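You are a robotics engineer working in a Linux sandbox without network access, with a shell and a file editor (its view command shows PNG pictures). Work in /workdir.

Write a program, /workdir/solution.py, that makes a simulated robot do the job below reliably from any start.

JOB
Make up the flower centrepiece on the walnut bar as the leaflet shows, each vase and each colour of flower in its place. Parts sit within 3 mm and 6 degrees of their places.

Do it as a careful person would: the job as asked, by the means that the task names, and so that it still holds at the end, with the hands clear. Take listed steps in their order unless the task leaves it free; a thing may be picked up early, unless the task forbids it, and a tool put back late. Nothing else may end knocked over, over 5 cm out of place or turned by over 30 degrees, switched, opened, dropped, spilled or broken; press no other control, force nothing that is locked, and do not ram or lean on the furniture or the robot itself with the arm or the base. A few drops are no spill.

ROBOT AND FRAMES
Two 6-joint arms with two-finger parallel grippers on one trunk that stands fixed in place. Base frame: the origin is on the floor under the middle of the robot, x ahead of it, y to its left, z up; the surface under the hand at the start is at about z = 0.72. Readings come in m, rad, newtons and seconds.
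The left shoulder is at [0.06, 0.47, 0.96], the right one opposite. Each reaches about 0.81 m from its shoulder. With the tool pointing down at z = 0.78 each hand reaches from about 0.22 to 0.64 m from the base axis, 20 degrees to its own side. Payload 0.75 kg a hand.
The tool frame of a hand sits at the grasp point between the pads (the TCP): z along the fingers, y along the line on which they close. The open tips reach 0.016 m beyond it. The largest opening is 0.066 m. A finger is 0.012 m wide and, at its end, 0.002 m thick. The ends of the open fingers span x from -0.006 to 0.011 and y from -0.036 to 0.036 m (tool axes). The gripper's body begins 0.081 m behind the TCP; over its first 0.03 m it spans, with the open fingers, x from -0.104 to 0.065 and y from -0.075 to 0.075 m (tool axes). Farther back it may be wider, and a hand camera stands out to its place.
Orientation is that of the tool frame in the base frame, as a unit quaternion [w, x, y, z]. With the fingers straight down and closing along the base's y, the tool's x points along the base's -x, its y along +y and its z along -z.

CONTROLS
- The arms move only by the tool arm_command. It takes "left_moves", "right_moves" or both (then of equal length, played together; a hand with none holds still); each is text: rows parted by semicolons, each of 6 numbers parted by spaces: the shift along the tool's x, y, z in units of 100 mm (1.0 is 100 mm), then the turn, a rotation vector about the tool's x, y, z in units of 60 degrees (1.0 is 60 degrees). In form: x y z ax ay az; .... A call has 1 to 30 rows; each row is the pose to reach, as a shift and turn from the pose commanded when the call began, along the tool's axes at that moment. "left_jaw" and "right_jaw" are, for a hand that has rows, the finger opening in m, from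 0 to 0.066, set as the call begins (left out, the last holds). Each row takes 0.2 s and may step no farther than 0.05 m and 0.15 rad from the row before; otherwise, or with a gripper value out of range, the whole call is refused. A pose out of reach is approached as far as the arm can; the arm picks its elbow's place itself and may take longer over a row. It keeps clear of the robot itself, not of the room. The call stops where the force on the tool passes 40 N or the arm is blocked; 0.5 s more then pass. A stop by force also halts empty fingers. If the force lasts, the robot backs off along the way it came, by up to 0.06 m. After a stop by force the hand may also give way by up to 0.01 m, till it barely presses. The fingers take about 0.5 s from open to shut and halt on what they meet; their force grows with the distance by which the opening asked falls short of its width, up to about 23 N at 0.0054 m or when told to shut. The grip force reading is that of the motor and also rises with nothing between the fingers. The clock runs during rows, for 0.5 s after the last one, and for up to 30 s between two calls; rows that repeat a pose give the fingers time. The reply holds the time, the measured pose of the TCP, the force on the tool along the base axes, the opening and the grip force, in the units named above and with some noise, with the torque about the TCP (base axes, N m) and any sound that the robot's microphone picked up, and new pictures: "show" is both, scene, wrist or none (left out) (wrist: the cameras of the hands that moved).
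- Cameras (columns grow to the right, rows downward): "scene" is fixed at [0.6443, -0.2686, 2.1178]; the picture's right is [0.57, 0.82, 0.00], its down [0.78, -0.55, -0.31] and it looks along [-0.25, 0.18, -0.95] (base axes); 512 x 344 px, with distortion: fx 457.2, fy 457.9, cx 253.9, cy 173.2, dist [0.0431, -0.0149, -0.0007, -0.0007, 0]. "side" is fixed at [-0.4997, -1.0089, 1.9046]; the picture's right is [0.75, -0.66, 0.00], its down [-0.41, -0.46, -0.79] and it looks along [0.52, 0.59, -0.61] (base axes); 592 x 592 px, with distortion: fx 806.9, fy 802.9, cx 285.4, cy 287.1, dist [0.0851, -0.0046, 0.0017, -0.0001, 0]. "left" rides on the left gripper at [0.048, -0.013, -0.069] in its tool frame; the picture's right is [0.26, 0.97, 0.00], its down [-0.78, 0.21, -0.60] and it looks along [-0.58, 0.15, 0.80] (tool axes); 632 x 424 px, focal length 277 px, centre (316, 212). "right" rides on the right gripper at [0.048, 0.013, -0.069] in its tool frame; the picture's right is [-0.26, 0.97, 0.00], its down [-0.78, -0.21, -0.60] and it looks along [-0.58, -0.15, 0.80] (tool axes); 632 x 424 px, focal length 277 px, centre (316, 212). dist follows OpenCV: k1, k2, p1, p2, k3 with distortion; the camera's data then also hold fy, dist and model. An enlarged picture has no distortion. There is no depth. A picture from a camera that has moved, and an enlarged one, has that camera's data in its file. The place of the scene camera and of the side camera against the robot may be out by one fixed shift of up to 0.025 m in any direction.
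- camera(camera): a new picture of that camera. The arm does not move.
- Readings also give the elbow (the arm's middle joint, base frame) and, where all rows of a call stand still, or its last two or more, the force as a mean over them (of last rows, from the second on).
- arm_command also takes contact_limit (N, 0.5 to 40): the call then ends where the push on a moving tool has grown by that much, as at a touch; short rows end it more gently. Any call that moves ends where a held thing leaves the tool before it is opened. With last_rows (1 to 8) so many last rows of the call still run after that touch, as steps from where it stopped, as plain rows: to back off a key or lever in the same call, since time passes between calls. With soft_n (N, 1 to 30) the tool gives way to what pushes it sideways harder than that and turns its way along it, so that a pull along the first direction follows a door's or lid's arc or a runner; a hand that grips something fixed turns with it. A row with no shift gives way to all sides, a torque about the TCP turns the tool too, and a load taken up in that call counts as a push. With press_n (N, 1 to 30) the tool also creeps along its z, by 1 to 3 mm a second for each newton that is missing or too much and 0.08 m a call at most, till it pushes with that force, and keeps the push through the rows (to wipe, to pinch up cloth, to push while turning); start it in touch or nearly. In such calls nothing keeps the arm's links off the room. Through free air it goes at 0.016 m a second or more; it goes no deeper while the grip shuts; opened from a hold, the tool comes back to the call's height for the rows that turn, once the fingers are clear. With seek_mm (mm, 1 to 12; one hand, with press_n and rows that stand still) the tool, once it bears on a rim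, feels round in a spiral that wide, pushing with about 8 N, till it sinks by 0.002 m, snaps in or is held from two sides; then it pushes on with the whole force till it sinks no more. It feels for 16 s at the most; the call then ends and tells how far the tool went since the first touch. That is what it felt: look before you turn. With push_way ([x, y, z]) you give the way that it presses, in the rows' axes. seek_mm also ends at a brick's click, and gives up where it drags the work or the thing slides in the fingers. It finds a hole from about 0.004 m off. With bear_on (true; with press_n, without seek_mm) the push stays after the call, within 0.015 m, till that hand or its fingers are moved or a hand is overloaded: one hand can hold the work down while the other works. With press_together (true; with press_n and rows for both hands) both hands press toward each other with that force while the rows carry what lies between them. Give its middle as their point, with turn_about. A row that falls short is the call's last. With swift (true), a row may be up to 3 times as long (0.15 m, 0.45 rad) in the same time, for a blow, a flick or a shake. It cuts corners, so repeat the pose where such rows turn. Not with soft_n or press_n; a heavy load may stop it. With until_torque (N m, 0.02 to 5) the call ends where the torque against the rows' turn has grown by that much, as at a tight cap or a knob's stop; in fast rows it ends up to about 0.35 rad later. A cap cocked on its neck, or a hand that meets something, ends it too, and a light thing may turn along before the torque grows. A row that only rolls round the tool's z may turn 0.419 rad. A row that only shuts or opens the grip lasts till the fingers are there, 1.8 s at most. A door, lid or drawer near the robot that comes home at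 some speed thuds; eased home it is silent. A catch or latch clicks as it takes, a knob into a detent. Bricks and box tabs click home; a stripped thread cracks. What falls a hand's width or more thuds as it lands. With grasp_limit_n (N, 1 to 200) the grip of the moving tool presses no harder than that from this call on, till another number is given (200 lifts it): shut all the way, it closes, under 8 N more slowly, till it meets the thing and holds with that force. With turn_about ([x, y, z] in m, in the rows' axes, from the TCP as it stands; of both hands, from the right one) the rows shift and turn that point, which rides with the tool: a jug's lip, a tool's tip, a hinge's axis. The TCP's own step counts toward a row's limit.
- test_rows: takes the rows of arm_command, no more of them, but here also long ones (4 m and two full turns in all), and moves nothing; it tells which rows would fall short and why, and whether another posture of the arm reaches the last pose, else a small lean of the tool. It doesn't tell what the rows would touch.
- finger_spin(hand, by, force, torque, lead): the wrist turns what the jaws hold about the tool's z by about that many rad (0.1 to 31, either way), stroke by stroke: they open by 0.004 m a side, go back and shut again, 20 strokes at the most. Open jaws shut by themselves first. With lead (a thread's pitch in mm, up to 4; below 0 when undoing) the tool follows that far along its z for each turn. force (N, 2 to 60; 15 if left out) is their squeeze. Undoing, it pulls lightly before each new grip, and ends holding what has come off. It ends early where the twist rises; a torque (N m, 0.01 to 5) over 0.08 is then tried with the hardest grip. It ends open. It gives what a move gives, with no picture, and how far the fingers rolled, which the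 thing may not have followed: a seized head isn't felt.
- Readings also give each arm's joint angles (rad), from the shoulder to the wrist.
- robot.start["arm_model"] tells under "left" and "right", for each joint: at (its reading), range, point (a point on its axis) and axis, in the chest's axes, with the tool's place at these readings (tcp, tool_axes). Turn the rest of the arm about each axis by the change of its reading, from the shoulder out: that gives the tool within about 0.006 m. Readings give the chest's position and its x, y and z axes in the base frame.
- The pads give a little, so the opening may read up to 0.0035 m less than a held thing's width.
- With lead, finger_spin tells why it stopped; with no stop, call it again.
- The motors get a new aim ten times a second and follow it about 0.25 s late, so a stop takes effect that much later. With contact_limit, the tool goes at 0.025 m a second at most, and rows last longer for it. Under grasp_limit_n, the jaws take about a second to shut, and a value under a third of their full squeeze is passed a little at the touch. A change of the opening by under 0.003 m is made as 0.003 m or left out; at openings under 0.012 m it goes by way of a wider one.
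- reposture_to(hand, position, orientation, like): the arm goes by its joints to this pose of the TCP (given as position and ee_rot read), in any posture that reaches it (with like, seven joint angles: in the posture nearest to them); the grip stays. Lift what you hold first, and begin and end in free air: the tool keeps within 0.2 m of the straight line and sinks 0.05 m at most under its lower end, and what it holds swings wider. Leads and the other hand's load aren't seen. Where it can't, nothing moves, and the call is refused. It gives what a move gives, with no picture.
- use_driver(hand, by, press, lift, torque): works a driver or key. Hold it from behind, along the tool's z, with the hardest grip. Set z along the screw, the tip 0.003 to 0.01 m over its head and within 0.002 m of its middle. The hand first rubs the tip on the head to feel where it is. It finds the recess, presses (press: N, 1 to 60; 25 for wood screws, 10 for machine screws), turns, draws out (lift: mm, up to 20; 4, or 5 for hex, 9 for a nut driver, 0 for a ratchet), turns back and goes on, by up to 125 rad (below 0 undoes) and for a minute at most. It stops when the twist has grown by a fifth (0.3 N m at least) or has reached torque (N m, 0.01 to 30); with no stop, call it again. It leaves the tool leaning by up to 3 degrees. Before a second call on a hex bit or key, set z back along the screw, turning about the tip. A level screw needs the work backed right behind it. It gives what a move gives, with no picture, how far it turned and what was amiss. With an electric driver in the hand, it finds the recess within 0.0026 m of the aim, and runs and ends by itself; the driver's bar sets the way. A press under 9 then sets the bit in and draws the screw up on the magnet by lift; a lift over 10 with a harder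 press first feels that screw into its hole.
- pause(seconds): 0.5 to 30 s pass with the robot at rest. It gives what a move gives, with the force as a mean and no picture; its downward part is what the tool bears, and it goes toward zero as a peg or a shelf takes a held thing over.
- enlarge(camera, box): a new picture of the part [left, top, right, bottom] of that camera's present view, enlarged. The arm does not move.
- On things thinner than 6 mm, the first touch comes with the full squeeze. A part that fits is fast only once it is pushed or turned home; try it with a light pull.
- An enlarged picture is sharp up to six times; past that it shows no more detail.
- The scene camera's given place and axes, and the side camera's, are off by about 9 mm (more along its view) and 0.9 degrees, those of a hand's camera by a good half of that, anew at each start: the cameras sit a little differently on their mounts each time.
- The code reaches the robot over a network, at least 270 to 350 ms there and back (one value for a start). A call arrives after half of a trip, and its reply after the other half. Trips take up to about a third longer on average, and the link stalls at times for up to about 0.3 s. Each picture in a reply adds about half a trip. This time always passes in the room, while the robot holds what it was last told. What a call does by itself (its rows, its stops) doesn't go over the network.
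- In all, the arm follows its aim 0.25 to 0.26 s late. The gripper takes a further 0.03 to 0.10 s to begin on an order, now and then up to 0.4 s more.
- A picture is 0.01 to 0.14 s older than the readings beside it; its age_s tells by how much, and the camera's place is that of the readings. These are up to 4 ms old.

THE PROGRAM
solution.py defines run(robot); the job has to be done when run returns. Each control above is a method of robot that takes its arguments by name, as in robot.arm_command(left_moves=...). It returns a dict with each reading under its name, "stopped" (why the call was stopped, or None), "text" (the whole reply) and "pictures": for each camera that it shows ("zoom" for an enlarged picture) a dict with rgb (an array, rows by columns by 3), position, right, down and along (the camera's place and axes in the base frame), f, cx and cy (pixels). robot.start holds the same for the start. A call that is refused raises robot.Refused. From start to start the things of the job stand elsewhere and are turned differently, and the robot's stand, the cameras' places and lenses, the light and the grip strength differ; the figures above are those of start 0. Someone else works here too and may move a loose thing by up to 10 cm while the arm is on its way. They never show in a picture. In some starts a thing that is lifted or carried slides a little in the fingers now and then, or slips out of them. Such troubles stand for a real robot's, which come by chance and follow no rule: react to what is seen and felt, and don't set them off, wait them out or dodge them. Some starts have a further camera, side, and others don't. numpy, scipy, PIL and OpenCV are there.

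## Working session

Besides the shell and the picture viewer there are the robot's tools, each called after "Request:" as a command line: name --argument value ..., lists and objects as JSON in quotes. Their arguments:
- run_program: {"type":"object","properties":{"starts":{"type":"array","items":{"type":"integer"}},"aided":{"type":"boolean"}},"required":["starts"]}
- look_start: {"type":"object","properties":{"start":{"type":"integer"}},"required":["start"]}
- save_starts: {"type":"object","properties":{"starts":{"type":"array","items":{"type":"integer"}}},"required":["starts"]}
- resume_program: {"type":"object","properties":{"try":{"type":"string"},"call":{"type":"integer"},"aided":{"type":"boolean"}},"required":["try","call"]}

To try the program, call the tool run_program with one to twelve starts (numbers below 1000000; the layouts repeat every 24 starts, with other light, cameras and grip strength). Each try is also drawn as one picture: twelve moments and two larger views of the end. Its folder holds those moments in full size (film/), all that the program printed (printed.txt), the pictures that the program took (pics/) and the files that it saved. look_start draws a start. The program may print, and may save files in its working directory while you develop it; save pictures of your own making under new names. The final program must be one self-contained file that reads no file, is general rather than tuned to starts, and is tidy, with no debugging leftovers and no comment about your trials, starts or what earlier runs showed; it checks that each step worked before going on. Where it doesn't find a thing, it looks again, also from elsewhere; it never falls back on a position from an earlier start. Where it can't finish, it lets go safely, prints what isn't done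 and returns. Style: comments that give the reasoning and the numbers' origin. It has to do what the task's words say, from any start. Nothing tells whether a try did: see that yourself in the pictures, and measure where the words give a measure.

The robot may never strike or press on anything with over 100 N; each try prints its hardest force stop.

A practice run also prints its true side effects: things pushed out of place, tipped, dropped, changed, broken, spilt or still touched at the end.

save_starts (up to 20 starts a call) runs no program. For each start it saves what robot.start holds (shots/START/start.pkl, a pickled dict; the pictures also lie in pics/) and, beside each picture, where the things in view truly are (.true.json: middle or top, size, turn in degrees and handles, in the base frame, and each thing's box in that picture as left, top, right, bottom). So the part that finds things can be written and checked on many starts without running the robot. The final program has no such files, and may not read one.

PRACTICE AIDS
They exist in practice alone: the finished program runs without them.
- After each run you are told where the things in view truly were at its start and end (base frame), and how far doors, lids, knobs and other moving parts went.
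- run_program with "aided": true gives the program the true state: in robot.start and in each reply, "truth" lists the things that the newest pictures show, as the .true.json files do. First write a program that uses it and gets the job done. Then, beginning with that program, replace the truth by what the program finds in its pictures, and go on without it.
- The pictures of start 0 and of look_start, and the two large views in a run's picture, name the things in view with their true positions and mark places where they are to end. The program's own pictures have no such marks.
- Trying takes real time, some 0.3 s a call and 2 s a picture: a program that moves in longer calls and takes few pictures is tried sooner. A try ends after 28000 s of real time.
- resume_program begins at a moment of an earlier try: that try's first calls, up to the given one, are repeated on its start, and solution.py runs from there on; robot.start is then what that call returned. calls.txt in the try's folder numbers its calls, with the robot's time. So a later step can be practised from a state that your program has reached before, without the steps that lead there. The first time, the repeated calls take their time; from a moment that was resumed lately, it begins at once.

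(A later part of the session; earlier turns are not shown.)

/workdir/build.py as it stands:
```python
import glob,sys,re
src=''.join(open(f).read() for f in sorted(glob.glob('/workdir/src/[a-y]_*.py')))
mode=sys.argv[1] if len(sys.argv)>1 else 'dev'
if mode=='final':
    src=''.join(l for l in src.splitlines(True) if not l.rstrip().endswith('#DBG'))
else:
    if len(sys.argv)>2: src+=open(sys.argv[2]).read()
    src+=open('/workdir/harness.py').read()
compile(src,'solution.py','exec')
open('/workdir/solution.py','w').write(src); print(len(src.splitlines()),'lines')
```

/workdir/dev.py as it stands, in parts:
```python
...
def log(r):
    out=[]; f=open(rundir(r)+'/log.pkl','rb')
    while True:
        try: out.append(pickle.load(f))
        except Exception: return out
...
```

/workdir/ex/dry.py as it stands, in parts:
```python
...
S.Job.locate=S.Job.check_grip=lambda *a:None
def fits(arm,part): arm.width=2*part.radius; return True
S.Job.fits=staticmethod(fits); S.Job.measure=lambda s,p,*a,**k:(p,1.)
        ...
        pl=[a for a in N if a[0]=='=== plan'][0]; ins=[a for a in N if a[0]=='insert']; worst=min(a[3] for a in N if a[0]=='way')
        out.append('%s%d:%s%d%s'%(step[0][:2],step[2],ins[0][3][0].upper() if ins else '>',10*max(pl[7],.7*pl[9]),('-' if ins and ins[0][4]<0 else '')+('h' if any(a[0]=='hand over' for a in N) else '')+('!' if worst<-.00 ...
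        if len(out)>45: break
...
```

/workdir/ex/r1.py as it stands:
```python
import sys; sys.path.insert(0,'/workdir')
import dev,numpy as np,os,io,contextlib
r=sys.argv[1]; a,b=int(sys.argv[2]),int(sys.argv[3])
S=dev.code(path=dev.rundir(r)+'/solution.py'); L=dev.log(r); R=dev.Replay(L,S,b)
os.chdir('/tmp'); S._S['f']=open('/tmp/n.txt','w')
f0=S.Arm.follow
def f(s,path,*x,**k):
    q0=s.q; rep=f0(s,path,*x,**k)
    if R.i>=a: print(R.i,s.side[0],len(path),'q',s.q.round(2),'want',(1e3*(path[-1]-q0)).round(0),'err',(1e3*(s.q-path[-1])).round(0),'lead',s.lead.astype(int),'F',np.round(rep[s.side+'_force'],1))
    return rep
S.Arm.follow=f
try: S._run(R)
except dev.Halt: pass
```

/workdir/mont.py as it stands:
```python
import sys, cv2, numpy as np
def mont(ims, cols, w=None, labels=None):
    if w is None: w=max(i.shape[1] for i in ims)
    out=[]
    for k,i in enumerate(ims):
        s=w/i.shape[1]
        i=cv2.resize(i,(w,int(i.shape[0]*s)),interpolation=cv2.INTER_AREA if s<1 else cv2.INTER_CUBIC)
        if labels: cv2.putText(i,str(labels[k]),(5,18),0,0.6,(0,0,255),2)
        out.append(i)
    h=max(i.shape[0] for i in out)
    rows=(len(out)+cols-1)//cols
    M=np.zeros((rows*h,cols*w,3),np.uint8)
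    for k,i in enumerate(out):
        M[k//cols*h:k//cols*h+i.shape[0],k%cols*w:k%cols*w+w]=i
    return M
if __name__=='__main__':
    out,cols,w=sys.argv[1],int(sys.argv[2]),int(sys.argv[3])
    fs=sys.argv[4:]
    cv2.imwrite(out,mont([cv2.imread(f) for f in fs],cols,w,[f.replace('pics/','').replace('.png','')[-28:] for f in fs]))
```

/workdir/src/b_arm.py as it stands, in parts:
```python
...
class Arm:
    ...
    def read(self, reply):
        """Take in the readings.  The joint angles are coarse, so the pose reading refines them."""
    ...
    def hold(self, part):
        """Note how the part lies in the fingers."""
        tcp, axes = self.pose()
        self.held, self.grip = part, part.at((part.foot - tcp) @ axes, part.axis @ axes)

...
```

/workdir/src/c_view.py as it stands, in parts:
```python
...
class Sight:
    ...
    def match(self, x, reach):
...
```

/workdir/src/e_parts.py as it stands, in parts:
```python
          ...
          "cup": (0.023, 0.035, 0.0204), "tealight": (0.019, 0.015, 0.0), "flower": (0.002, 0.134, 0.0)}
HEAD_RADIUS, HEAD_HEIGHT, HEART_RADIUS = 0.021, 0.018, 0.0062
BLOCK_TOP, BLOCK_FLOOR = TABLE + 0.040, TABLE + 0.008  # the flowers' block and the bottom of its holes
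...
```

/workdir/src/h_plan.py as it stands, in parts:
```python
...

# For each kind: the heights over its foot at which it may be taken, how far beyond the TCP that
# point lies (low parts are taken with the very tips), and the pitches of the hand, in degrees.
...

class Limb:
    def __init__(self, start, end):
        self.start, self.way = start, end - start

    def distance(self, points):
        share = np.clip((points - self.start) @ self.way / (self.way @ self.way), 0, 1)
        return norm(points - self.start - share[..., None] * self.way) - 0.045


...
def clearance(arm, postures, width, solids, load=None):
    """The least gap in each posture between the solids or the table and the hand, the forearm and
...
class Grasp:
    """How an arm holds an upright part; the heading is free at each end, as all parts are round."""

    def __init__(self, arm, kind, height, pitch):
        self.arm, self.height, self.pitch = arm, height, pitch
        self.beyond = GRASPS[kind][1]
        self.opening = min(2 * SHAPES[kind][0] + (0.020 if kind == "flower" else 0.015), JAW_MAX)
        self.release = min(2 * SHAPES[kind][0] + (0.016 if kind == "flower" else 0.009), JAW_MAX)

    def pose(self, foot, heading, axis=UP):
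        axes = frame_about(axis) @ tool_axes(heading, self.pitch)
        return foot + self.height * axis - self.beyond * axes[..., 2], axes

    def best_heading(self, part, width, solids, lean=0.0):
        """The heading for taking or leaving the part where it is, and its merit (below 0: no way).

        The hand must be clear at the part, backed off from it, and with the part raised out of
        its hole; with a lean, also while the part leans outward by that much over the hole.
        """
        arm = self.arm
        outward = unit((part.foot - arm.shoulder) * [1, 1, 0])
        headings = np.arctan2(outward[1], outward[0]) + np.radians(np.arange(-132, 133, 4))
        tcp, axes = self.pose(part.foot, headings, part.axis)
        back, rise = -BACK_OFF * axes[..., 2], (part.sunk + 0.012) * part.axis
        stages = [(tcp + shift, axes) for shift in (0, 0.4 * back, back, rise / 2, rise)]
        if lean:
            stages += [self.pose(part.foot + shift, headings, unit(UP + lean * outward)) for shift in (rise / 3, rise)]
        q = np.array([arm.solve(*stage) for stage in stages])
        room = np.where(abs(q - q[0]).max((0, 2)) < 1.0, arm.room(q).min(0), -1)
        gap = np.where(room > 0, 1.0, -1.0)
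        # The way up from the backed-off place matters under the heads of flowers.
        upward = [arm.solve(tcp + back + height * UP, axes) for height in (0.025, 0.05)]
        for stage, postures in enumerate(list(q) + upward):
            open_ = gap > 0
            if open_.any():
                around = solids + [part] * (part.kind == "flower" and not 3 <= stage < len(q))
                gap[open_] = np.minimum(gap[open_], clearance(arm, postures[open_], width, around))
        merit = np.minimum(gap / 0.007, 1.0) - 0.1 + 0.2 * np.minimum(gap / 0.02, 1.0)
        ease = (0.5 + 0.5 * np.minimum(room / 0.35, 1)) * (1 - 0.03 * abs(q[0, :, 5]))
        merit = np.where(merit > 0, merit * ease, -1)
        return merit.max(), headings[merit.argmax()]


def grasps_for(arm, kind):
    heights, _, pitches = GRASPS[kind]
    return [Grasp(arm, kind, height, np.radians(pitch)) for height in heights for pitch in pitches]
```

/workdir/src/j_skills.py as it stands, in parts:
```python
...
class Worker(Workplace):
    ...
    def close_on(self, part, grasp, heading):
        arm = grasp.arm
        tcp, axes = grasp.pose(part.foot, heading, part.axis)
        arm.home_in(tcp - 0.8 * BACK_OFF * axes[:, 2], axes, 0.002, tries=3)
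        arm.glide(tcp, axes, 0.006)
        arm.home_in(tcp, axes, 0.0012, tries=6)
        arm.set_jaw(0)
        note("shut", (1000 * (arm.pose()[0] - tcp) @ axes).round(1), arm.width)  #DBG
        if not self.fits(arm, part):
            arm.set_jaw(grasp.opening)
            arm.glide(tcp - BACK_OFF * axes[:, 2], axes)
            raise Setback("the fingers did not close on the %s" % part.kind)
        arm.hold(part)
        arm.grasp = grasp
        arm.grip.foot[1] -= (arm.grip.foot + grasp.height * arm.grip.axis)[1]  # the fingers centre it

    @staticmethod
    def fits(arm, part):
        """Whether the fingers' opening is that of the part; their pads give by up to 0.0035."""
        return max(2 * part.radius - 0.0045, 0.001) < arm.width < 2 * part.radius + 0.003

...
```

View /workdir/v/m.png

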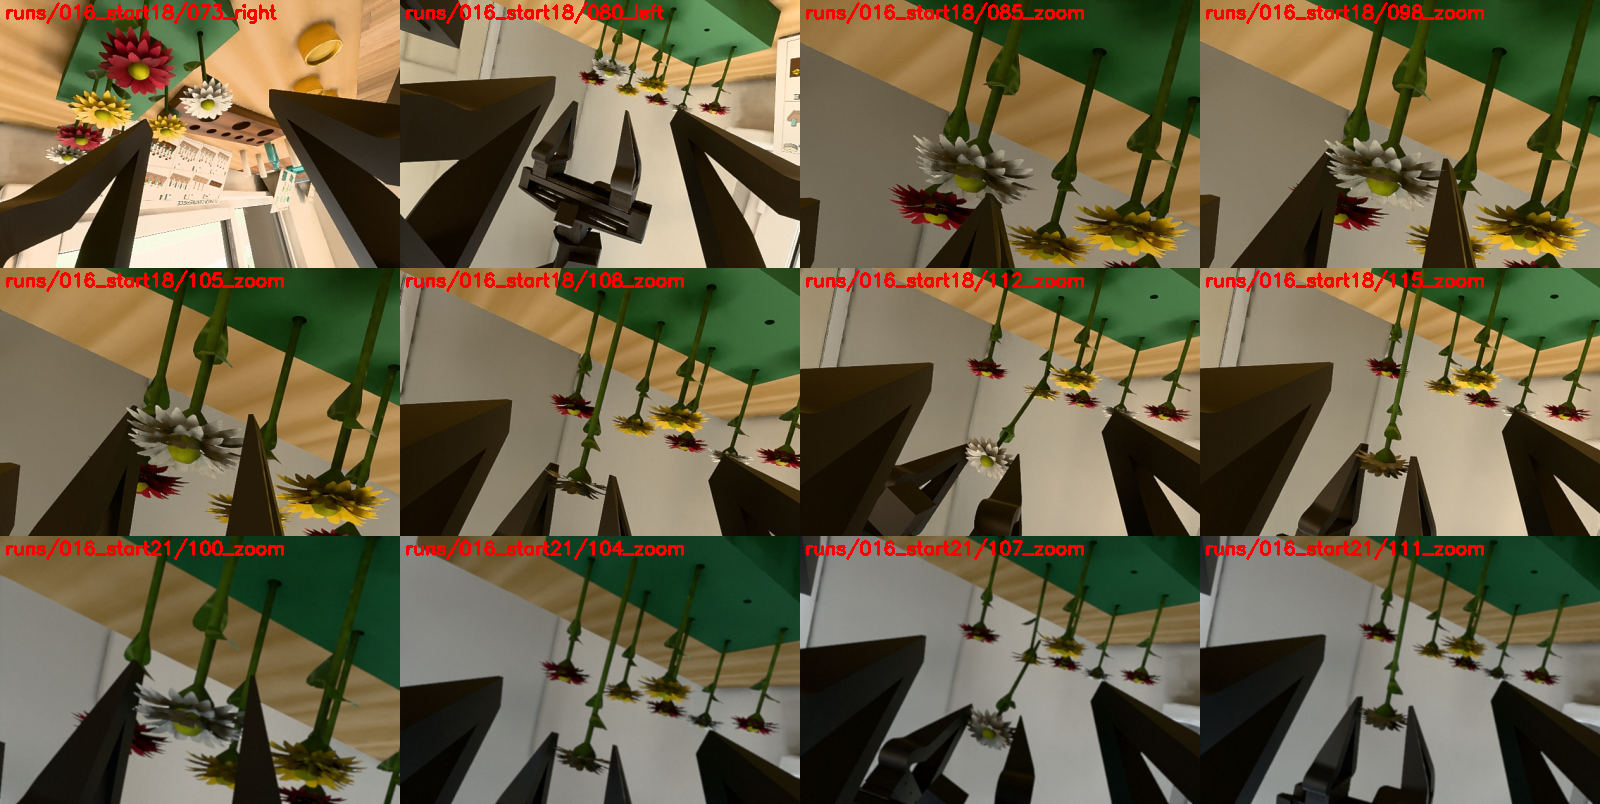

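```bash
cd /workdir
python3 - <<'E'
s=open('src/h_plan.py').read()
a=s.index('# For each kind: the heights'); b=s.index('class Limb')
s=s[:a]+'''# For each kind, the ways to hold it: the height over its foot, its thickness there, how far that
# point lies beyond the TCP (low parts are taken with the very tips), and the pitches of the hand in
# degrees (at low parts the camera would touch beyond 48).  A flower is held by its stem or its head.
GRASPS = {"tall": [(height, 0.026, 0.004, (0, 15, 30, 45, 55, 65, 75)) for height in (0.088, 0.068)],
          "short": [(0.062, 0.026, 0.006, (0, 15, 30, 45, 55, 65, 72))],
          "cup": [(0.029, 0.046, 0.009, (0, 15, 30, 40, 48))],
          "tealight": [(0.013, 0.038, 0.010, (0, 15, 30, 40, 46))],
          "flower": [(height, 0.004, 0.006, (50, 62, 74)) for height in (0.085, 0.055)]
          + [(0.126, 0.040, 0.004, (0, 20, 35, 50))]}


'''+s[b:]
a=s.index('    def __init__(self, arm, kind, height, pitch)'); b=s.index('    def pose(self, foot')
s=s[:a]+'''    def __init__(self, arm, height, thickness, beyond, pitch):
        self.arm, self.height, self.thickness, self.beyond, self.pitch = arm, height, thickness, beyond, pitch
        self.by_stem = thickness < 0.01
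        self.opening = thickness + (0.020 if self.by_stem else 0.014)
        self.release = thickness + (0.014 if self.by_stem else 0.007)

'''+s[b:]
s=s.replace('''                around = solids + [part] * (part.kind == "flower" and not 3 <= stage < len(q))
                gap[open_] = np.minimum(gap[open_], clearance(arm, postures[open_], width, around))
''','''                shut = 3 <= stage < len(q)
                gap[open_] = np.minimum(gap[open_], clearance(arm, postures[open_], self.thickness if shut else width,
                                                              solids + [part] * (self.by_stem and not shut)))
''')
s=s.replace('''    heights, _, pitches = GRASPS[kind]
    return [Grasp(arm, kind, height, np.radians(pitch)) for height in heights for pitch in pitches]''','''    return [Grasp(arm, *where, np.radians(pitch)) for *where, pitches in GRASPS[kind] for pitch in pitches]''')
open('src/h_plan.py','w').write(s)
s=open('src/j_skills.py').read()
s=s.replace('''        if not self.fits(arm, part):
            arm.set_jaw''','''        arm.grasp = grasp
        if not self.fits(arm):
            arm.set_jaw''')
s=s.replace('''        arm.hold(part)
        arm.grasp = grasp
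''','''        arm.hold(part)
''')
s=s.replace("def fits(arm, part):","def fits(arm):").replace("self.fits(arm, part)","self.fits(arm)")
s=s.replace("max(2 * part.radius - 0.0045, 0.001) < arm.width < 2 * part.radius + 0.003","max(arm.grasp.thickness - 0.0045, 0.001) < arm.width < arm.grasp.thickness + 0.003")
open('src/j_skills.py','w').write(s)
s=open('src/e_parts.py').read()
s=s.replace("0.021, 0.018, 0.0062","0.021, 0.014, 0.0062")
open('src/e_parts.py','w').write(s)
s=open('ex/dry.py').read()
s=s.replace("def fits(arm,part): arm.width=2*part.radius","def fits(arm): arm.width=arm.grasp.thickness")
s=s.replace("+('h' if","+('%d'%(J.arms[ins[0][3]=='right'].grasp.height*1e3) if ins and step[0]=='flower' else '').join('()').strip('(').replace(')','') .rjust(0).join(['_','']).rstrip('_')+('h' if")
open('ex/dry.py','w').write(s)
E
export OMP_NUM_THREADS=1; (timeout 550 python3 ex/dry.py 8 11 18 > /tmp/a.txt 2>&1 & timeout 550 python3 ex/dry.py 19 21 12 > /tmp/b.txt 2>&1; wait); cat /tmp/a.txt /tmp/b.txt
```

```text
8 [ 0.48 -0.02 -1.78] 78s 4505 rows ta1:L10 ta3:L7 ta5:>7 ta5:R10 sh0:L9 sh2:L6 sh4:L4 sh6:>7 sh6:R10 cu7:L9 cu8:R8 cu9:R9 te7:L6 te8:R4 te9:>5 te9:R8 fl3:R10_126 fl1:R8_126 fl5:R10_126 fl0:L6_126h fl6:R10_126 fl2:R4_55 fl4:R9_126
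11 [ 0.48 -0.03 -1.76] 85s 4589 rows ta1:L10 ta3:L7 ta5:>7 ta5:R10 sh0:L9 sh2:L6 sh4:>4 sh4:R6 sh6:>6 sh6:R9 cu7:L9 cu8:R9 cu9:R9 te7:L5 te8:L4 te9:>5 te9:R8 fl3:R10_126 fl1:L6_126h fl5:R7_126 fl0:L5_126h fl6:R10_126 fl2:R5_55 fl4:R9_126
18 [ 0.47 -0.05 -1.32] 71s 4675 rows ta1:L10 ta3:L7 ta5:>7 ta5:R10 sh0:L10 sh2:>5 sh2:R5 sh4:>4 sh4:R6 sh6:>6 sh6:R9 cu7:L9 cu8:R9 cu9:R10 te7:L6 te8:R6 te9:>5 te9:R8 fl3:R10_126 fl1:R10_126 fl5:R10_126 fl0:L6_126h fl6:R10_126 fl2:R7_55 fl4:R9_126
19 [ 0.46 -0.04 -1.69] 82s 4586 rows ta1:L10 ta3:L8 ta5:>7 ta5:R10 sh0:L10 sh2:L6 sh4:>4 sh4:R6 sh6:>6 sh6:R9 cu7:L9 cu8:R9 cu9:R9 te7:L6 te8:L4 te9:>5 te9:R8 fl3:R10_126 fl1:R8_126 fl5:R11_126 fl0:L5_126h fl6:R10_126 fl2:R6_55 fl4:R9_126
21 [ 0.47 -0.04 -1.32] 77s 4466 rows ta1:L10 ta3:L7 ta5:>7 ta5:R10 sh0:L10 sh2:L4 sh4:>4 sh4:R7 sh6:>6 sh6:R9 cu7:L9 cu8:R9 cu9:R10 te7:L6 te8:R5 te9:>5 te9:R7 fl3:R10_126 fl1:R8_126 fl5:R10_126 fl0:L5_126h fl6:R10_126 fl2:R7_55 fl4:R8_126
12 [ 0.5  -0.04 -1.7 ] 67s 4773 rows ta1:L9 ta3:L7 ta5:>7 ta5:R10 sh0:L9 sh2:L5 sh4:>5 sh4:R7 sh6:>7 sh6:R10 cu7:L9 cu8:R9 cu9:R9 te7:L5 te8:L3 te9:>5 te9:R7 fl3:R10_126 fl1:L5_126h fl5:R9_126 fl0:L5_55h fl6:R10_126 fl2:R5_55 fl4:R9_126
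```

```bash
cd /workdir && python3 build.py dev
```

```text
1732 lines
```

Request:
run_program --starts '[0,1,2,7,8,22]'

```text
start 0: the program ran to its end; ended at 1097 s after 462 calls; force stops 0; side effects: none; picture: runs/017_start0/film.png
truly, at the start (base frame, m): walnut bar middle [0.481, -0.035, 0.735], turned -81.0 degrees; short bud vase middle [0.491, 0.335, 0.757], turned -72.0 degrees; chrysanthemum middle [0.382, -0.33, 0.795], turned -117.0 degrees; tall bud vase middle [0.538, 0.391, 0.772], turned -85.0 degrees; chrysanthemum middle [0.407, -0.408, 0.795], turned -117.0 degrees; short bud vase middle [0.333, 0.355, 0.757], turned -91.0 degrees; chrysanthemum middle [0.331, -0.305, 0.795], turned -117.0 degrees; tall bud vase middle [0.388, 0.294, 0.772], turned -97.0 degrees; chrysanthemum middle [0.305, -0.356, 0.795], turned -117.0 degrees; short bud vase middle [0.434, 0.26, 0.757], turned -94.0 degrees; chrysanthemum middle [0.458, -0.434, 0.795], turned -117.0 degrees; tall bud vase middle [0.568, 0.239, 0.772], turned -112.0 degrees; chrysanthemum middle [0.484, -0.382, 0.795], turned -117.0 degrees; short bud vase middle [0.502, 0.242, 0.757], turned -63.0 degrees; chrysanthemum middle [0.356, -0.382, 0.795], turned -117.0 degrees; candle cup middle [0.28, 0.053, 0.737], turned -61.0 degrees
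truly, at the end (base frame, m): walnut bar middle [0.481, -0.035, 0.735], turned -81.0 degrees; short bud vase middle [0.501, 0.021, 0.769], turned 28.0 degrees; chrysanthemum middle [0.382, -0.33, 0.795], turned -117.0 degrees; tall bud vase middle [0.493, 0.073, 0.784], turned -98.0 degrees; chrysanthemum middle [0.407, -0.408, 0.795], turned -117.0 degrees; short bud vase middle [0.533, -0.185, 0.769], turned -67.0 degrees; chrysanthemum middle [0.331, -0.305, 0.795], turned -117.0 degrees; tall bud vase middle [0.524, -0.133, 0.784], turned 144.0 degrees; chrysanthemum middle [0.305, -0.356, 0.795], turned -117.0 degrees; short bud vase middle [0.516, -0.082, 0.769], turned -159.0 degrees; chrysanthemum middle [0.458, -0.434, 0.795], turned -117.0 degrees; tall bud vase middle [0.508, -0.03, 0.784], turned -164.0 degrees; chrysanthemum middle [0.484, -0.382, 0.795], turned -117.0 degrees; short bud vase middle [0.485, 0.124, 0.769], turned -115.0 degrees; chrysanthemum middle [0.356, -0.382, 0.795], turned -117.0 degrees; candle cup middle [0.28, 0.053, 0.737], turned -61.0 degrees
the right arm stopped: stopped in row 4 (right hand): the held thing left the tool; the commanded pose is now the measured one
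CRASH back (most recent call last):
  File "solution.py", line 1726, in run
    try: _run(_Logged(robot))
         ~~~~^^^^^^^^^^^^^^^^
  File "solution.py", line 1696, in run
    job.recover()
    ~~~~~~~~~~~^^
  File "solution.py", line 1681, in recover
    raise RuntimeError("held")
RuntimeError: held

start 1: the program ran to its end; ended at 655 s after 299 calls; force stops 0; side effects: none; picture: runs/017_start1/film.png
truly, at the start (base frame, m): walnut bar middle [0.604, -0.077, 0.735], turned -95.0 degrees; short bud vase middle [0.705, 0.286, 0.757], turned -113.0 degrees; chrysanthemum middle [0.527, -0.386, 0.795], turned -99.0 degrees; tall bud vase middle [0.625, 0.332, 0.772], turned -66.0 degrees; chrysanthemum middle [0.574, -0.452, 0.795], turned -99.0 degrees; short bud vase middle [0.507, 0.335, 0.757], turned -85.0 degrees; chrysanthemum middle [0.471, -0.377, 0.795], turned -99.0 degrees; tall bud vase middle [0.605, 0.205, 0.772], turned -82.0 degrees; chrysanthemum middle [0.462, -0.434, 0.795], turned -99.0 degrees; short bud vase middle [0.557, 0.262, 0.757], turned -70.0 degrees; chrysanthemum middle [0.63, -0.461, 0.795], turned -99.0 degrees; tall bud vase middle [0.756, 0.194, 0.772], turned -118.0 degrees; chrysanthemum middle [0.64, -0.404, 0.795], turned -99.0 degrees; short bud vase middle [0.651, 0.148, 0.757], turned -101.0 degrees; chrysanthemum middle [0.518, -0.443, 0.795], turned -99.0 degrees; candle cup middle [0.48, -0.007, 0.737], turned -72.0 degrees
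truly, at the end (base frame, m): walnut bar middle [0.604, -0.077, 0.735], turned -95.0 degrees; short bud vase middle [0.705, 0.286, 0.757], turned -113.0 degrees; chrysanthemum middle [0.527, -0.386, 0.795], turned -99.0 degrees; tall bud vase middle [0.641, 0.025, 0.784], turned -32.0 degrees; chrysanthemum middle [0.574, -0.452, 0.795], turned -99.0 degrees; short bud vase middle [0.507, 0.335, 0.757], turned -85.0 degrees; chrysanthemum middle [0.471, -0.377, 0.795], turned -99.0 degrees; tall bud vase middle [0.632, -0.08, 0.784], turned -103.0 degrees; chrysanthemum middle [0.462, -0.434, 0.795], turned -99.0 degrees; short bud vase middle [0.645, 0.077, 0.769], turned -141.0 degrees; chrysanthemum middle [0.63, -0.461, 0.795], turned -99.0 degrees; tall bud vase middle [0.623, -0.183, 0.784], turned 68.0 degrees; chrysanthemum middle [0.64, -0.404, 0.795], turned -99.0 degrees; short bud vase middle [0.651, 0.148, 0.757], turned -101.0 degrees; chrysanthemum middle [0.518, -0.443, 0.795], turned -99.0 degrees; candle cup middle [0.48, -0.007, 0.737], turned -72.0 degrees
neither hand has a way to socket 2
neither hand has a way to socket 2
neither hand has a way to socket 2
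neither hand has a way to socket 2
neither hand has a way to socket 2
left 16

start 2: the program ran to its end; ended at 711 s after 400 calls; force stops 0; side effects: centre tall2 is still touched; picture: runs/017_start2/film.png
truly, at the start (base frame, m): walnut bar middle [0.47, -0.028, 0.735], turned -104.0 degrees; short bud vase middle [0.439, 0.357, 0.757], turned -109.0 degrees; chrysanthemum middle [0.44, -0.341, 0.795], turned -106.0 degrees; tall bud vase middle [0.513, 0.37, 0.772], turned -66.0 degrees; chrysanthemum middle [0.479, -0.412, 0.795], turned -106.0 degrees; short bud vase middle [0.247, 0.331, 0.757], turned -79.0 degrees; chrysanthemum middle [0.385, -0.326, 0.795], turned -106.0 degrees; tall bud vase middle [0.371, 0.284, 0.772], turned -115.0 degrees; chrysanthemum middle [0.369, -0.381, 0.795], turned -106.0 degrees; short bud vase middle [0.382, 0.218, 0.757], turned -65.0 degrees; chrysanthemum middle [0.534, -0.428, 0.795], turned -106.0 degrees; tall bud vase middle [0.507, 0.235, 0.772], turned -60.0 degrees; chrysanthemum middle [0.549, -0.372, 0.795], turned -106.0 degrees; short bud vase middle [0.448, 0.204, 0.757], turned -105.0 degrees; chrysanthemum middle [0.424, -0.397, 0.795], turned -106.0 degrees; candle cup middle [0.322, 0.054, 0.737], turned -76.0 degrees
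truly, at the end (base frame, m): walnut bar middle [0.471, -0.028, 0.735], turned -105.0 degrees; short bud vase middle [0.439, 0.357, 0.757], turned -109.0 degrees; chrysanthemum middle [0.44, -0.341, 0.795], turned -106.0 degrees; tall bud vase middle [0.498, -0.034, 0.784], turned 6.0 degrees; chrysanthemum middle [0.479, -0.412, 0.795], turned -106.0 degrees; short bud vase middle [0.247, 0.331, 0.757], turned -79.0 degrees; chrysanthemum middle [0.385, -0.326, 0.795], turned -106.0 degrees; tall bud vase middle [0.459, -0.144, 0.82], turned -179.0 degrees; chrysanthemum middle [0.369, -0.381, 0.795], turned -106.0 degrees; short bud vase middle [0.382, 0.218, 0.757], turned -65.0 degrees; chrysanthemum middle [0.534, -0.428, 0.795], turned -106.0 degrees; tall bud vase middle [0.524, 0.066, 0.784], turned -67.0 degrees; chrysanthemum middle [0.549, -0.372, 0.795], turned -106.0 degrees; short bud vase middle [0.448, 0.204, 0.757], turned -105.0 degrees; chrysanthemum middle [0.424, -0.397, 0.795], turned -106.0 degrees; candle cup middle [0.322, 0.054, 0.737], turned -76.0 degrees
the tall would not go in
CRASH back (most recent call last):
  File "solution.py", line 1726, in run
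    try: _run(_Logged(robot))
         ~~~~^^^^^^^^^^^^^^^^
  File "solution.py", line 1696, in run
    job.recover()
    ~~~~~~~~~~~^^
  File "solution.py", line 1681, in recover
    raise RuntimeError("held")
RuntimeError: held

start 7: the program ran to its end; ended at 1605 s after 773 calls; force stops 0; side effects: centre light1 is still touched; picture: runs/017_start7/film.png
truly, at the start (base frame, m): walnut bar middle [0.585, -0.029, 0.735], turned -101.0 degrees; short bud vase middle [0.668, 0.313, 0.757], turned -114.0 degrees; chrysanthemum middle [0.507, -0.327, 0.795], turned -119.0 degrees; tall bud vase middle [0.747, 0.308, 0.772], turned -116.0 degrees; chrysanthemum middle [0.529, -0.405, 0.795], turned -119.0 degrees; short bud vase middle [0.553, 0.38, 0.757], turned -107.0 degrees; chrysanthemum middle [0.457, -0.299, 0.795], turned -119.0 degrees; tall bud vase middle [0.53, 0.272, 0.772], turned -88.0 degrees; chrysanthemum middle [0.429, -0.35, 0.795], turned -119.0 degrees; short bud vase middle [0.634, 0.244, 0.757], turned -94.0 degrees; chrysanthemum middle [0.579, -0.432, 0.795], turned -119.0 degrees; tall bud vase middle [0.632, 0.197, 0.772], turned -113.0 degrees; chrysanthemum middle [0.607, -0.381, 0.795], turned -119.0 degrees; short bud vase middle [0.5, 0.205, 0.757], turned -84.0 degrees; chrysanthemum middle [0.479, -0.378, 0.795], turned -119.0 degrees; candle cup middle [0.426, 0.015, 0.737], turned -84.0 degrees
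truly, at the end (base frame, m): walnut bar middle [0.586, -0.029, 0.735], turned -101.0 degrees; short bud vase middle [0.584, -0.188, 0.769], turned -167.0 degrees; chrysanthemum middle [0.507, -0.327, 0.795], turned -119.0 degrees; tall bud vase middle [0.593, -0.137, 0.784], turned 83.0 degrees; chrysanthemum middle [0.529, -0.405, 0.795], turned -119.0 degrees; short bud vase middle [0.623, 0.017, 0.769], turned -162.0 degrees; chrysanthemum middle [0.457, -0.299, 0.795], turned -119.0 degrees; tall bud vase middle [0.633, 0.068, 0.784], turned -41.0 degrees; chrysanthemum middle [0.429, -0.35, 0.795], turned -119.0 degrees; short bud vase middle [0.603, -0.086, 0.769], turned -172.0 degrees; chrysanthemum middle [0.579, -0.432, 0.795], turned -119.0 degrees; tall bud vase middle [0.613, -0.034, 0.784], turned -170.0 degrees; chrysanthemum middle [0.607, -0.381, 0.795], turned -119.0 degrees; short bud vase middle [0.643, 0.119, 0.769], turned -163.0 degrees; chrysanthemum middle [0.479, -0.378, 0.795], turned -119.0 degrees; candle cup middle [0.541, -0.126, 0.749], turned -125.0 degrees
the tealight would not go in
CRASH back (most recent call last):
  File "solution.py", line 1726, in run
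    try: _run(_Logged(robot))
         ~~~~^^^^^^^^^^^^^^^^
  File "solution.py", line 1696, in run
    job.recover()
    ~~~~~~~~~~~^^
  File "solution.py", line 1681, in recover
    raise RuntimeError("held")
RuntimeError: held

start 8: the program ran to its end; ended at 1296 s after 687 calls; force stops 0; side effects: centre short1 is still touched; picture: runs/017_start8/film.png
truly, at the start (base frame, m): walnut bar middle [0.488, -0.03, 0.735], turned -102.0 degrees; short bud vase middle [0.463, 0.37, 0.757], turned -74.0 degrees; chrysanthemum middle [0.43, -0.302, 0.795], turned -86.0 degrees; tall bud vase middle [0.584, 0.334, 0.772], turned -65.0 degrees; chrysanthemum middle [0.491, -0.356, 0.795], turned -86.0 degrees; short bud vase middle [0.447, 0.309, 0.757], turned -80.0 degrees; chrysanthemum middle [0.373, -0.305, 0.795], turned -86.0 degrees; tall bud vase middle [0.379, 0.208, 0.772], turned -127.0 degrees; chrysanthemum middle [0.377, -0.363, 0.795], turned -86.0 degrees; short bud vase middle [0.45, 0.262, 0.757], turned -112.0 degrees; chrysanthemum middle [0.548, -0.353, 0.795], turned -86.0 degrees; tall bud vase middle [0.548, 0.205, 0.772], turned -97.0 degrees; chrysanthemum middle [0.544, -0.295, 0.795], turned -86.0 degrees; short bud vase middle [0.462, 0.203, 0.757], turned -103.0 degrees; chrysanthemum middle [0.434, -0.36, 0.795], turned -86.0 degrees; candle cup middle [0.301, 0.007, 0.737], turned -119.0 degrees
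truly, at the end (base frame, m): walnut bar middle [0.488, -0.03, 0.735], turned -102.0 degrees; short bud vase middle [0.458, -0.2, 0.798], turned -70.0 degrees; chrysanthemum middle [0.43, -0.302, 0.795], turned -86.0 degrees; tall bud vase middle [0.515, -0.035, 0.784], turned -21.0 degrees; chrysanthemum middle [0.491, -0.356, 0.795], turned -86.0 degrees; short bud vase middle [0.504, -0.086, 0.769], turned -159.0 degrees; chrysanthemum middle [0.373, -0.305, 0.795], turned -86.0 degrees; tall bud vase middle [0.493, -0.137, 0.784], turned 145.0 degrees; chrysanthemum middle [0.377, -0.363, 0.795], turned -86.0 degrees; short bud vase middle [0.527, 0.016, 0.769], turned -176.0 degrees; chrysanthemum middle [0.548, -0.353, 0.795], turned -86.0 degrees; tall bud vase middle [0.538, 0.066, 0.784], turned -150.0 degrees; chrysanthemum middle [0.544, -0.295, 0.795], turned -86.0 degrees; short bud vase middle [0.549, 0.117, 0.769], turned 144.0 degrees; chrysanthemum middle [0.434, -0.36, 0.795], turned -86.0 degrees; candle cup middle [0.301, 0.007, 0.737], turned -119.0 degrees
the fingers did not close on the short
the short would not go in
CRASH back (most recent call last):
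  File "solution.py", line 1726, in run
    try: _run(_Logged(robot))
         ~~~~^^^^^^^^^^^^^^^^
  File "solution.py", line 1696, in run
    job.recover()
    ~~~~~~~~~~~^^
  File "solution.py", line 1681, in recover
    raise RuntimeError("held")
RuntimeError: held

start 22: the program ran to its end; ended at 142 s after 78 calls; force stops 0; side effects: none; picture: runs/017_start22/film.png
truly, at the start (base frame, m): walnut bar middle [0.635, -0.1, 0.735], turned -101.0 degrees; short bud vase middle [0.517, 0.203, 0.757], turned -127.0 degrees; chrysanthemum middle [0.555, -0.41, 0.795], turned -66.0 degrees; tall bud vase middle [0.74, 0.279, 0.772], turned -78.0 degrees; chrysanthemum middle [0.631, -0.44, 0.795], turned -66.0 degrees; short bud vase middle [0.517, 0.289, 0.757], turned -71.0 degrees; chrysanthemum middle [0.503, -0.434, 0.795], turned -66.0 degrees; tall bud vase middle [0.573, 0.214, 0.772], turned -72.0 degrees; chrysanthemum middle [0.526, -0.487, 0.795], turned -66.0 degrees; short bud vase middle [0.66, 0.271, 0.757], turned -70.0 degrees; chrysanthemum middle [0.683, -0.417, 0.795], turned -66.0 degrees; tall bud vase middle [0.644, 0.135, 0.772], turned -85.0 degrees; chrysanthemum middle [0.659, -0.364, 0.795], turned -66.0 degrees; short bud vase middle [0.699, 0.159, 0.757], turned -98.0 degrees; chrysanthemum middle [0.579, -0.463, 0.795], turned -66.0 degrees; candle cup middle [0.425, -0.033, 0.737], turned -60.0 degrees
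truly, at the end (base frame, m): walnut bar middle [0.635, -0.1, 0.735], turned -101.0 degrees; short bud vase middle [0.517, 0.203, 0.757], turned -127.0 degrees; chrysanthemum middle [0.555, -0.41, 0.795], turned -66.0 degrees; tall bud vase middle [0.74, 0.279, 0.772], turned -78.0 degrees; chrysanthemum middle [0.631, -0.44, 0.795], turned -66.0 degrees; short bud vase middle [0.517, 0.289, 0.757], turned -71.0 degrees; chrysanthemum middle [0.503, -0.434, 0.795], turned -66.0 degrees; tall bud vase middle [0.573, 0.214, 0.772], turned -72.0 degrees; chrysanthemum middle [0.526, -0.487, 0.795], turned -66.0 degrees; short bud vase middle [0.66, 0.271, 0.757], turned -70.0 degrees; chrysanthemum middle [0.683, -0.417, 0.795], turned -66.0 degrees; tall bud vase middle [0.644, 0.135, 0.772], turned -85.0 degrees; chrysanthemum middle [0.659, -0.364, 0.795], turned -66.0 degrees; short bud vase middle [0.699, 0.159, 0.757], turned -98.0 degrees; chrysanthemum middle [0.579, -0.463, 0.795], turned -66.0 degrees; candle cup middle [0.425, -0.033, 0.737], turned -60.0 degrees
neither hand has a way to socket 1
neither hand has a way to socket 1
neither hand has a way to socket 1
neither hand has a way to socket 1
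neither hand has a way to socket 1
left 20
```

```bash
cd /workdir
cat > ex/sum.py <<'E'
import sys,glob,re
for d in sorted(glob.glob('/workdir/runs/%s*'%sys.argv[1])):
    o=[]; t=open(d+'/notes.txt').read().splitlines()
    for l in t:
        m=re.match(r'\[(\d+) (\d+)s\] (.*)',l)
        if not m: continue
        n,x=m[1],m[3]; w=x.split()
        if w[0]=='inserted': o.append('%s%s'%(w[1][:2],w[2])+('x%d@%s'%(int(w[3])+1,n) if w[3]!='0' else ''))
        elif w[0]=='stood': o.append('>')
        elif w[0]=='hand': o.append('H')
        elif w[0]=='SETBACK': o.append('{%s@%s}'%(x[8:70],n))
        elif w[0]=='Traceback': o.append('CRASH '+t[-3][:80])
        elif w[0]=='END' and w[1]!='real':
            v=[float(f) for f in re.findall(r'-?\d+\.\d*',x)]
            if max(abs(v[0]),abs(v[1]),abs(v[2]))>1.5+2*(w[1]=='flower') or max(abs(v[3]),abs(v[4]))>2.5 or v[5]<.6: o.append('(%s)'%' '.join('%g'%round(f,1) for f in v))
        elif w[0]=='END': o.append('| %ss sim, %s real'%(m[2],w[2]))
    print(d.split('_')[-1],' '.join(o))
E
python3 ex/sum.py 017; grep -v -e way -e watch runs/017_start2/notes.txt | sed -n '/insert tall 5/,$p' | head -40 | cut -c1-170
```

```text
start0 ta1 ta3 > ta5 sh0 sh2 > sh4 > sh6 cu7 (2.7 -0.5 -1 -3.3 -0.5 0.7) {the right arm stopped: stopped in row 4 (right hand): the held@462} CRASH RuntimeError: held | 1097s sim, 618 real
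start1 ta1 > ta3 > ta5 sh0 {neither hand has a way to socket 2@279} {neither hand has a way to socket 2@283} {neither hand has a way to socket 2@287} {neither hand has a way to socket 2@291} {neither hand has a way to socket 2@295} | 636s sim, 389 real
start2 ta1 ta3x2@136 > {the tall would not go in@400} CRASH RuntimeError: held | 710s sim, 466 real
start22 {neither hand has a way to socket 1@53} {neither hand has a way to socket 1@58} {neither hand has a way to socket 1@63} {neither hand has a way to socket 1@68} {neither hand has a way to socket 1@73} | 118s sim, 82 real
start7 ta1 ta3 > ta5 sh0 sh2 > sh4 > sh6 cu7 (1.1 -0.1 -0.4 -3.1 -0.8 0.7) cu8 (2.6 -0.5 -1 -3.9 -0 0.6) cu9 (2.3 -0.4 -0.6 -3 0.4 0.7) te7x2@652 {the tealight would not go in@773} CRASH RuntimeError: held | 1605s sim, 944 real
start8 ta1 ta3 > ta5x4@250 sh0 sh2x2@346 sh4 > {the fingers did not close on the short@453} {the short would not go in@687} CRASH RuntimeError: held | 1295s sim, 804 real
[200 440s] insert tall 5 right 0.1100 [ 0.67  0.61  1.3  -0.01  1.15  0.01]
[204 446s] measure tall [[105, 123], [91, 107], [136, 148], [120, 121]] [-0.3  0.1  0.7 -1.7  0.7 -0.1  0.2  0.3]
[218 461s] home [-14.8   0.4   6.5] [ 8.7 -0.1]
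[219 465s] slid [-20.    0.6   1.9] [11.1 -0.1]
[224 472s] measure tall [[114, 123], [85, 107], [148, 159], [119, 125]] [-1.8 -1.4  0.  62.4 56.1 -0.   0.1  0.1]
[238 487s] home [-14.9  -0.5   3.6] [8.6 0.2]
[239 491s] slid [-18.9  -0.5   1.6] [10.8  0.2]
[244 498s] measure tall [[92, 124], [30, 109], [153, 165], [120, 126]] [-1.6 -1.7  0.1 30.  37.7 -0.  -0.2 -0.8]
[244 498s] measure tall [[116, 126], [82, 109], [155, 166], [121, 127]] [ 0.8  0.1  0.1 -3.5  6.6  0.1  0.   0.8]
[258 516s] home [-14.6   0.8   6. ] [ 8.5 -0.1]
[259 520s] slid [-19.5   1.1   1.4] [11.2 -0.1]
[264 527s] measure tall [[98, 126], [38, 110], [163, 174], [119, 125]] [-1.9 -1.7  0.  38.5 42.  -0.  -0.  -1. ]
[264 527s] measure tall [[87, 96], [76, 109], [164, 175], [119, 125]] [ 0.6  0.1  0.7 -4.4  2.   0.1 -0.1  0.4]
[278 546s] home [-13.6  -0.8   7.9] [8.2 0.2]
[279 550s] slid [-17.9   0.7   1.4] [11.   0.1]
[284 556s] measure tall [[72, 92], [84, 109], [173, 181], [120, 124]] [-1.3 -0.5  0.2 47.4 39.7  0.1  0.3 -0. ]
[298 572s] home [-13.9  -0.1   8. ] [ 8.4 -0.1]
[299 576s] slid [-18.    0.8   1.5] [11.  -0.2]
[304 582s] measure tall [[63, 94], [36, 110], [193, 200], [119, 125]] [-0.8 -0.9 -0.7 14.6 15.8 -0.1 -0.1 -0.3]
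[304 582s] measure tall [[80, 90], [89, 112], [193, 200], [120, 125]] [  0.5   0.1   0.5 -15.5  -9.2  -0.   -0.    0.2]
[318 602s] home [-15.6   0.4   3.3] [ 8.9 -0.2]
[319 606s] slid [-22.7   0.8  -1.1] [11.5 -0.3]
[324 612s] measure tall [[70, 91], [87, 109], [194, 197], [123, 123]] [-0.   0.   1.8  0.8 -0.1  0.   0.  -0.2]
[338 628s] home [-15.4   0.4   2.5] [ 8.8 -0. ]
[339 632s] slid [-20.4   2.    0.4] [11.3 -0.2]
[344 638s] measure tall [[74, 90], [88, 112], [192, 194], [125, 125]] [ 0.5  0.3  1.3 -1.1 -2.6  0.1  0.  -0.1]
[358 654s] home [-11.9  -0.1   9.8] [8.  0.3]
[359 658s] slid [-17.6   0.4   1.2] [11.1  0.4]
[364 664s] measure tall [[74, 85], [87, 111], [197, 199], [121, 125]] [-1.4 -1.4  0.4 52.6 42.4 -0.1 -0.1  0.1]
[378 680s] home [-14.3   1.9   4. ] [ 8.7 -0.3]
[379 684s] slid [-16.4   2.    2.6] [10.6 -0.2]
[384 690s] measure tall [[68, 85], [88, 111], [203, 206], [127, 127]] [-0.2 -0.1 -0.4 -1.1 -1.9  0.  -0.  -0.4]
[398 705s] home [-14.5   0.    4.7] [8.7 0.1]
[399 709s] slid [-20.1   1.6   1.5] [11.2 -0.2]
[400 710s] SETBACK the tall would not go in
[400 710s] Traceback (most recent call last):
  File "solution.py", line 1691, in run
    job.advance(*job.to_do()[0])
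    ~~~~~~~~~~~^^^^^^^^^^^^^^^^^
  File "solution.py", line 1672, in advance
```

```bash
cd /workdir && python3 ex/r1.py 017_start2 196 220 | cut -c1-190; python3 - <<'E'
import dev
L=dev.log('017_start2')
for i in (206,219): print(L[i][2]['text'][:420]); print()
E
python3 mont.py v/m.png 2 700 runs/017_start2/film/11* $(ls runs/017_start2/pics/*.png | tail -n 2)
```

```text
196 l 20 q [-0.88  0.61  1.48 -0.36  0.47  0.55] want [-1001.  1277.  -527.  -358. -1238.   525.] err [ 3. -2. -3. -7. -1.  5.] lead [-1  1 -1 -1 -1  1] F [-1.3  1.6  0.9]
201 r 7 q [ 0.67  0.63  1.35 -0.01  1.1   0.  ] want [   6.   17.   51.   -2. -103.   -7.] err [ 0. -6. -1. -2. 55. -2.] lead [ 1  1  1 -1 -1 -1] F [ 0.6  0.6 -0.3]
205 r 1 q [ 0.67  0.63  1.34 -0.    1.1   0.  ] want [ -2.   9.  -4.   4. -54.   1.] err [ 1. -7. -2.  3. 53.  0.] lead [-1  1 -1  1 -1  1] F [-3.4 -1.5 -1.6]
206 r 1 q [ 0.67  0.63  1.36 -0.    1.08  0.  ] want [ -1.   7.   2.  -3. -53.  -0.] err [-1. -7. 11.  3. 40. -3.] lead [-1  1  1 -1 -1  0] F [-0.2  0.9 -0.3]
207 r 1 q [ 0.67  0.63  1.35 -0.01  1.09  0.  ] want [  1.   7. -11.  -3. -40.   3.] err [ 1. -7.  3. -1. 43. -3.] lead [ 1  1 -1 -1 -1  1] F [-1.6 -1.7 -0.6]
208 r 1 q [ 0.67  0.63  1.34 -0.01  1.09  0.  ] want [ -1.   7.  -3.   1. -43.   3.] err [ 2. -4. -7. -1. 49. -0.] lead [-1  1 -1  1 -1  1] F [-2.1 -0.7 -1. ]
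209 r 1 q [ 0.67  0.63  1.34 -0.    1.09  0.  ] want [ -2.   4.   7.   1. -49.   0.] err [ 1. -4. -3.  3. 45. -1.] lead [-1  1  1  1 -1  0] F [-0.7 -0.6  0.1]
210 r 1 q [ 0.67  0.63  1.34 -0.01  1.09  0.01] want [ -1.   4.   3.  -3. -45.   1.] err [ 1. -4. -2.  1. 47.  0.] lead [-1  1  1 -1 -1  1] F [0.2 0.5 0.2]
211 r 1 q [ 0.67  0.63  1.35 -0.01  1.08  0.  ] want [ -1.   4.   2.  -1. -47.  -0.] err [ 0. -4.  6.  1. 41.  0.] lead [-1  1  1 -1 -1  0] F [ 0.1  0.8 -0.6]
212 r 1 q [ 0.67  0.63  1.35 -0.01  1.08  0.  ] want [ -0.   4.  -6.  -1. -41.  -0.] err [ 0. -4.  4. -2. 41. -0.] lead [ 0  1 -1 -1 -1  0] F [-2.  -1.4 -0.8]
213 r 1 q [ 0.67  0.63  1.34 -0.01  1.09  0.  ] want [ -0.   4.  -4.   2. -41.   0.] err [ 0. -4. -4. -2. 44. -0.] lead [ 0  1 -1  1 -1  0] F [-2.4 -2.  -0.6]
214 r 1 q [ 0.67  0.63  1.34 -0.    1.09  0.  ] want [ -0.   4.   4.   2. -44.   0.] err [ 0. -3. -2.  6. 42. -2.] lead [ 0  1  1  1 -1  0] F [ 0.7  0.6 -1.2]
215 r 1 q [ 0.67  0.63  1.35 -0.01  1.1   0.  ] want [ -0.   3.   2.  -6. -42.   2.] err [ 0. -3.  3. -2. 52.  0.] lead [ 0  1  1 -1 -1  1] F [-1.7 -1.6 -1.2]
216 r 1 q [ 0.67  0.63  1.34 -0.01  1.09  0.  ] want [ -0.   3.  -3.   2. -52.  -0.] err [ 0. -3. -2. -2. 48. -0.] lead [ 0  1 -1  1 -1  0] F [-2.7 -2.3 -0.8]
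217 r 1 q [ 0.67  0.63  1.35 -0.01  1.09  0.  ] want [ -0.   3.   2.   2. -48.   0.] err [ 1. -3.  3.  1. 42.  0.] lead [ 0  1  1  1 -1  0] F [ 0.4  1.3 -1. ]
218 r 1 q [ 0.67  0.63  1.34 -0.01  1.09  0.01] want [ -1.   3.  -3.  -1. -42.  -0.] err [ 0. -3. -2.  1. 47.  0.] lead [ 0  1 -1 -1 -1  0] F [-2.7 -3.  -2. ]
219 r 16 q [ 0.67  0.66  1.3  -0.01  1.14  0.01] want [  0.  46. -37.   0.   0.   0.] err [  0. -14.  -5.   0.  54.   0.] lead [ 0  1 -1  0  0  0] F [-1.9 -2.1  5.2]
220 r 4 q [ 0.67  0.66  1.28 -0.01  1.22  0.01] want [ -0.  -4. -14.   0.  18.  -0.] err [ 0. -4. -5. -2. 54.  2.] lead [ 0 -1 -1  0  1  0] F [-0.1 -0.5 -2. ]
time: 448.8
left_position: [0.4102, -0.0028, 0.8579]
left_ee_rot: [0.254, 0.587, 0.757, -0.136]
left_force: [-0.9, 0.6, 0.3]
left_wrist_torque: [0.04, 0.05, -0.02]
left_grip_width: 0.066
left_grasp_force: 0.0
left_joint angles: [0.885, 0.607, 0.0, 1.477, 0.302, 0.508, -0.656]
left_elbow: [0.2001, 0.3, 1.1719]
right_position: [0.4621, -0.1391, 0.8508]
right_ee_rot: [0.044, -0.335, 0.94, 0.038]
right_force: [-0.2, 0.9,

time: 465.1
left_position: [0.41, -0.0039, 0.8576]
left_ee_rot: [0.255, 0.587, 0.757, -0.136]
left_force: [-1.3, -0.4, 0.2]
left_wrist_torque: [0.03, 0.0, 0.01]
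left_grip_width: 0.066
left_grasp_force: 0.1
left_joint angles: [0.887, 0.611, 0.0, 1.475, 0.302, 0.508, -0.658]
left_elbow: [0.2002, 0.299, 1.1721]
right_position: [0.4626, -0.1376, 0.8473]
right_ee_rot: [0.024, -0.335, 0.941, 0.031]
right_force: [-1.9, -2.1
```

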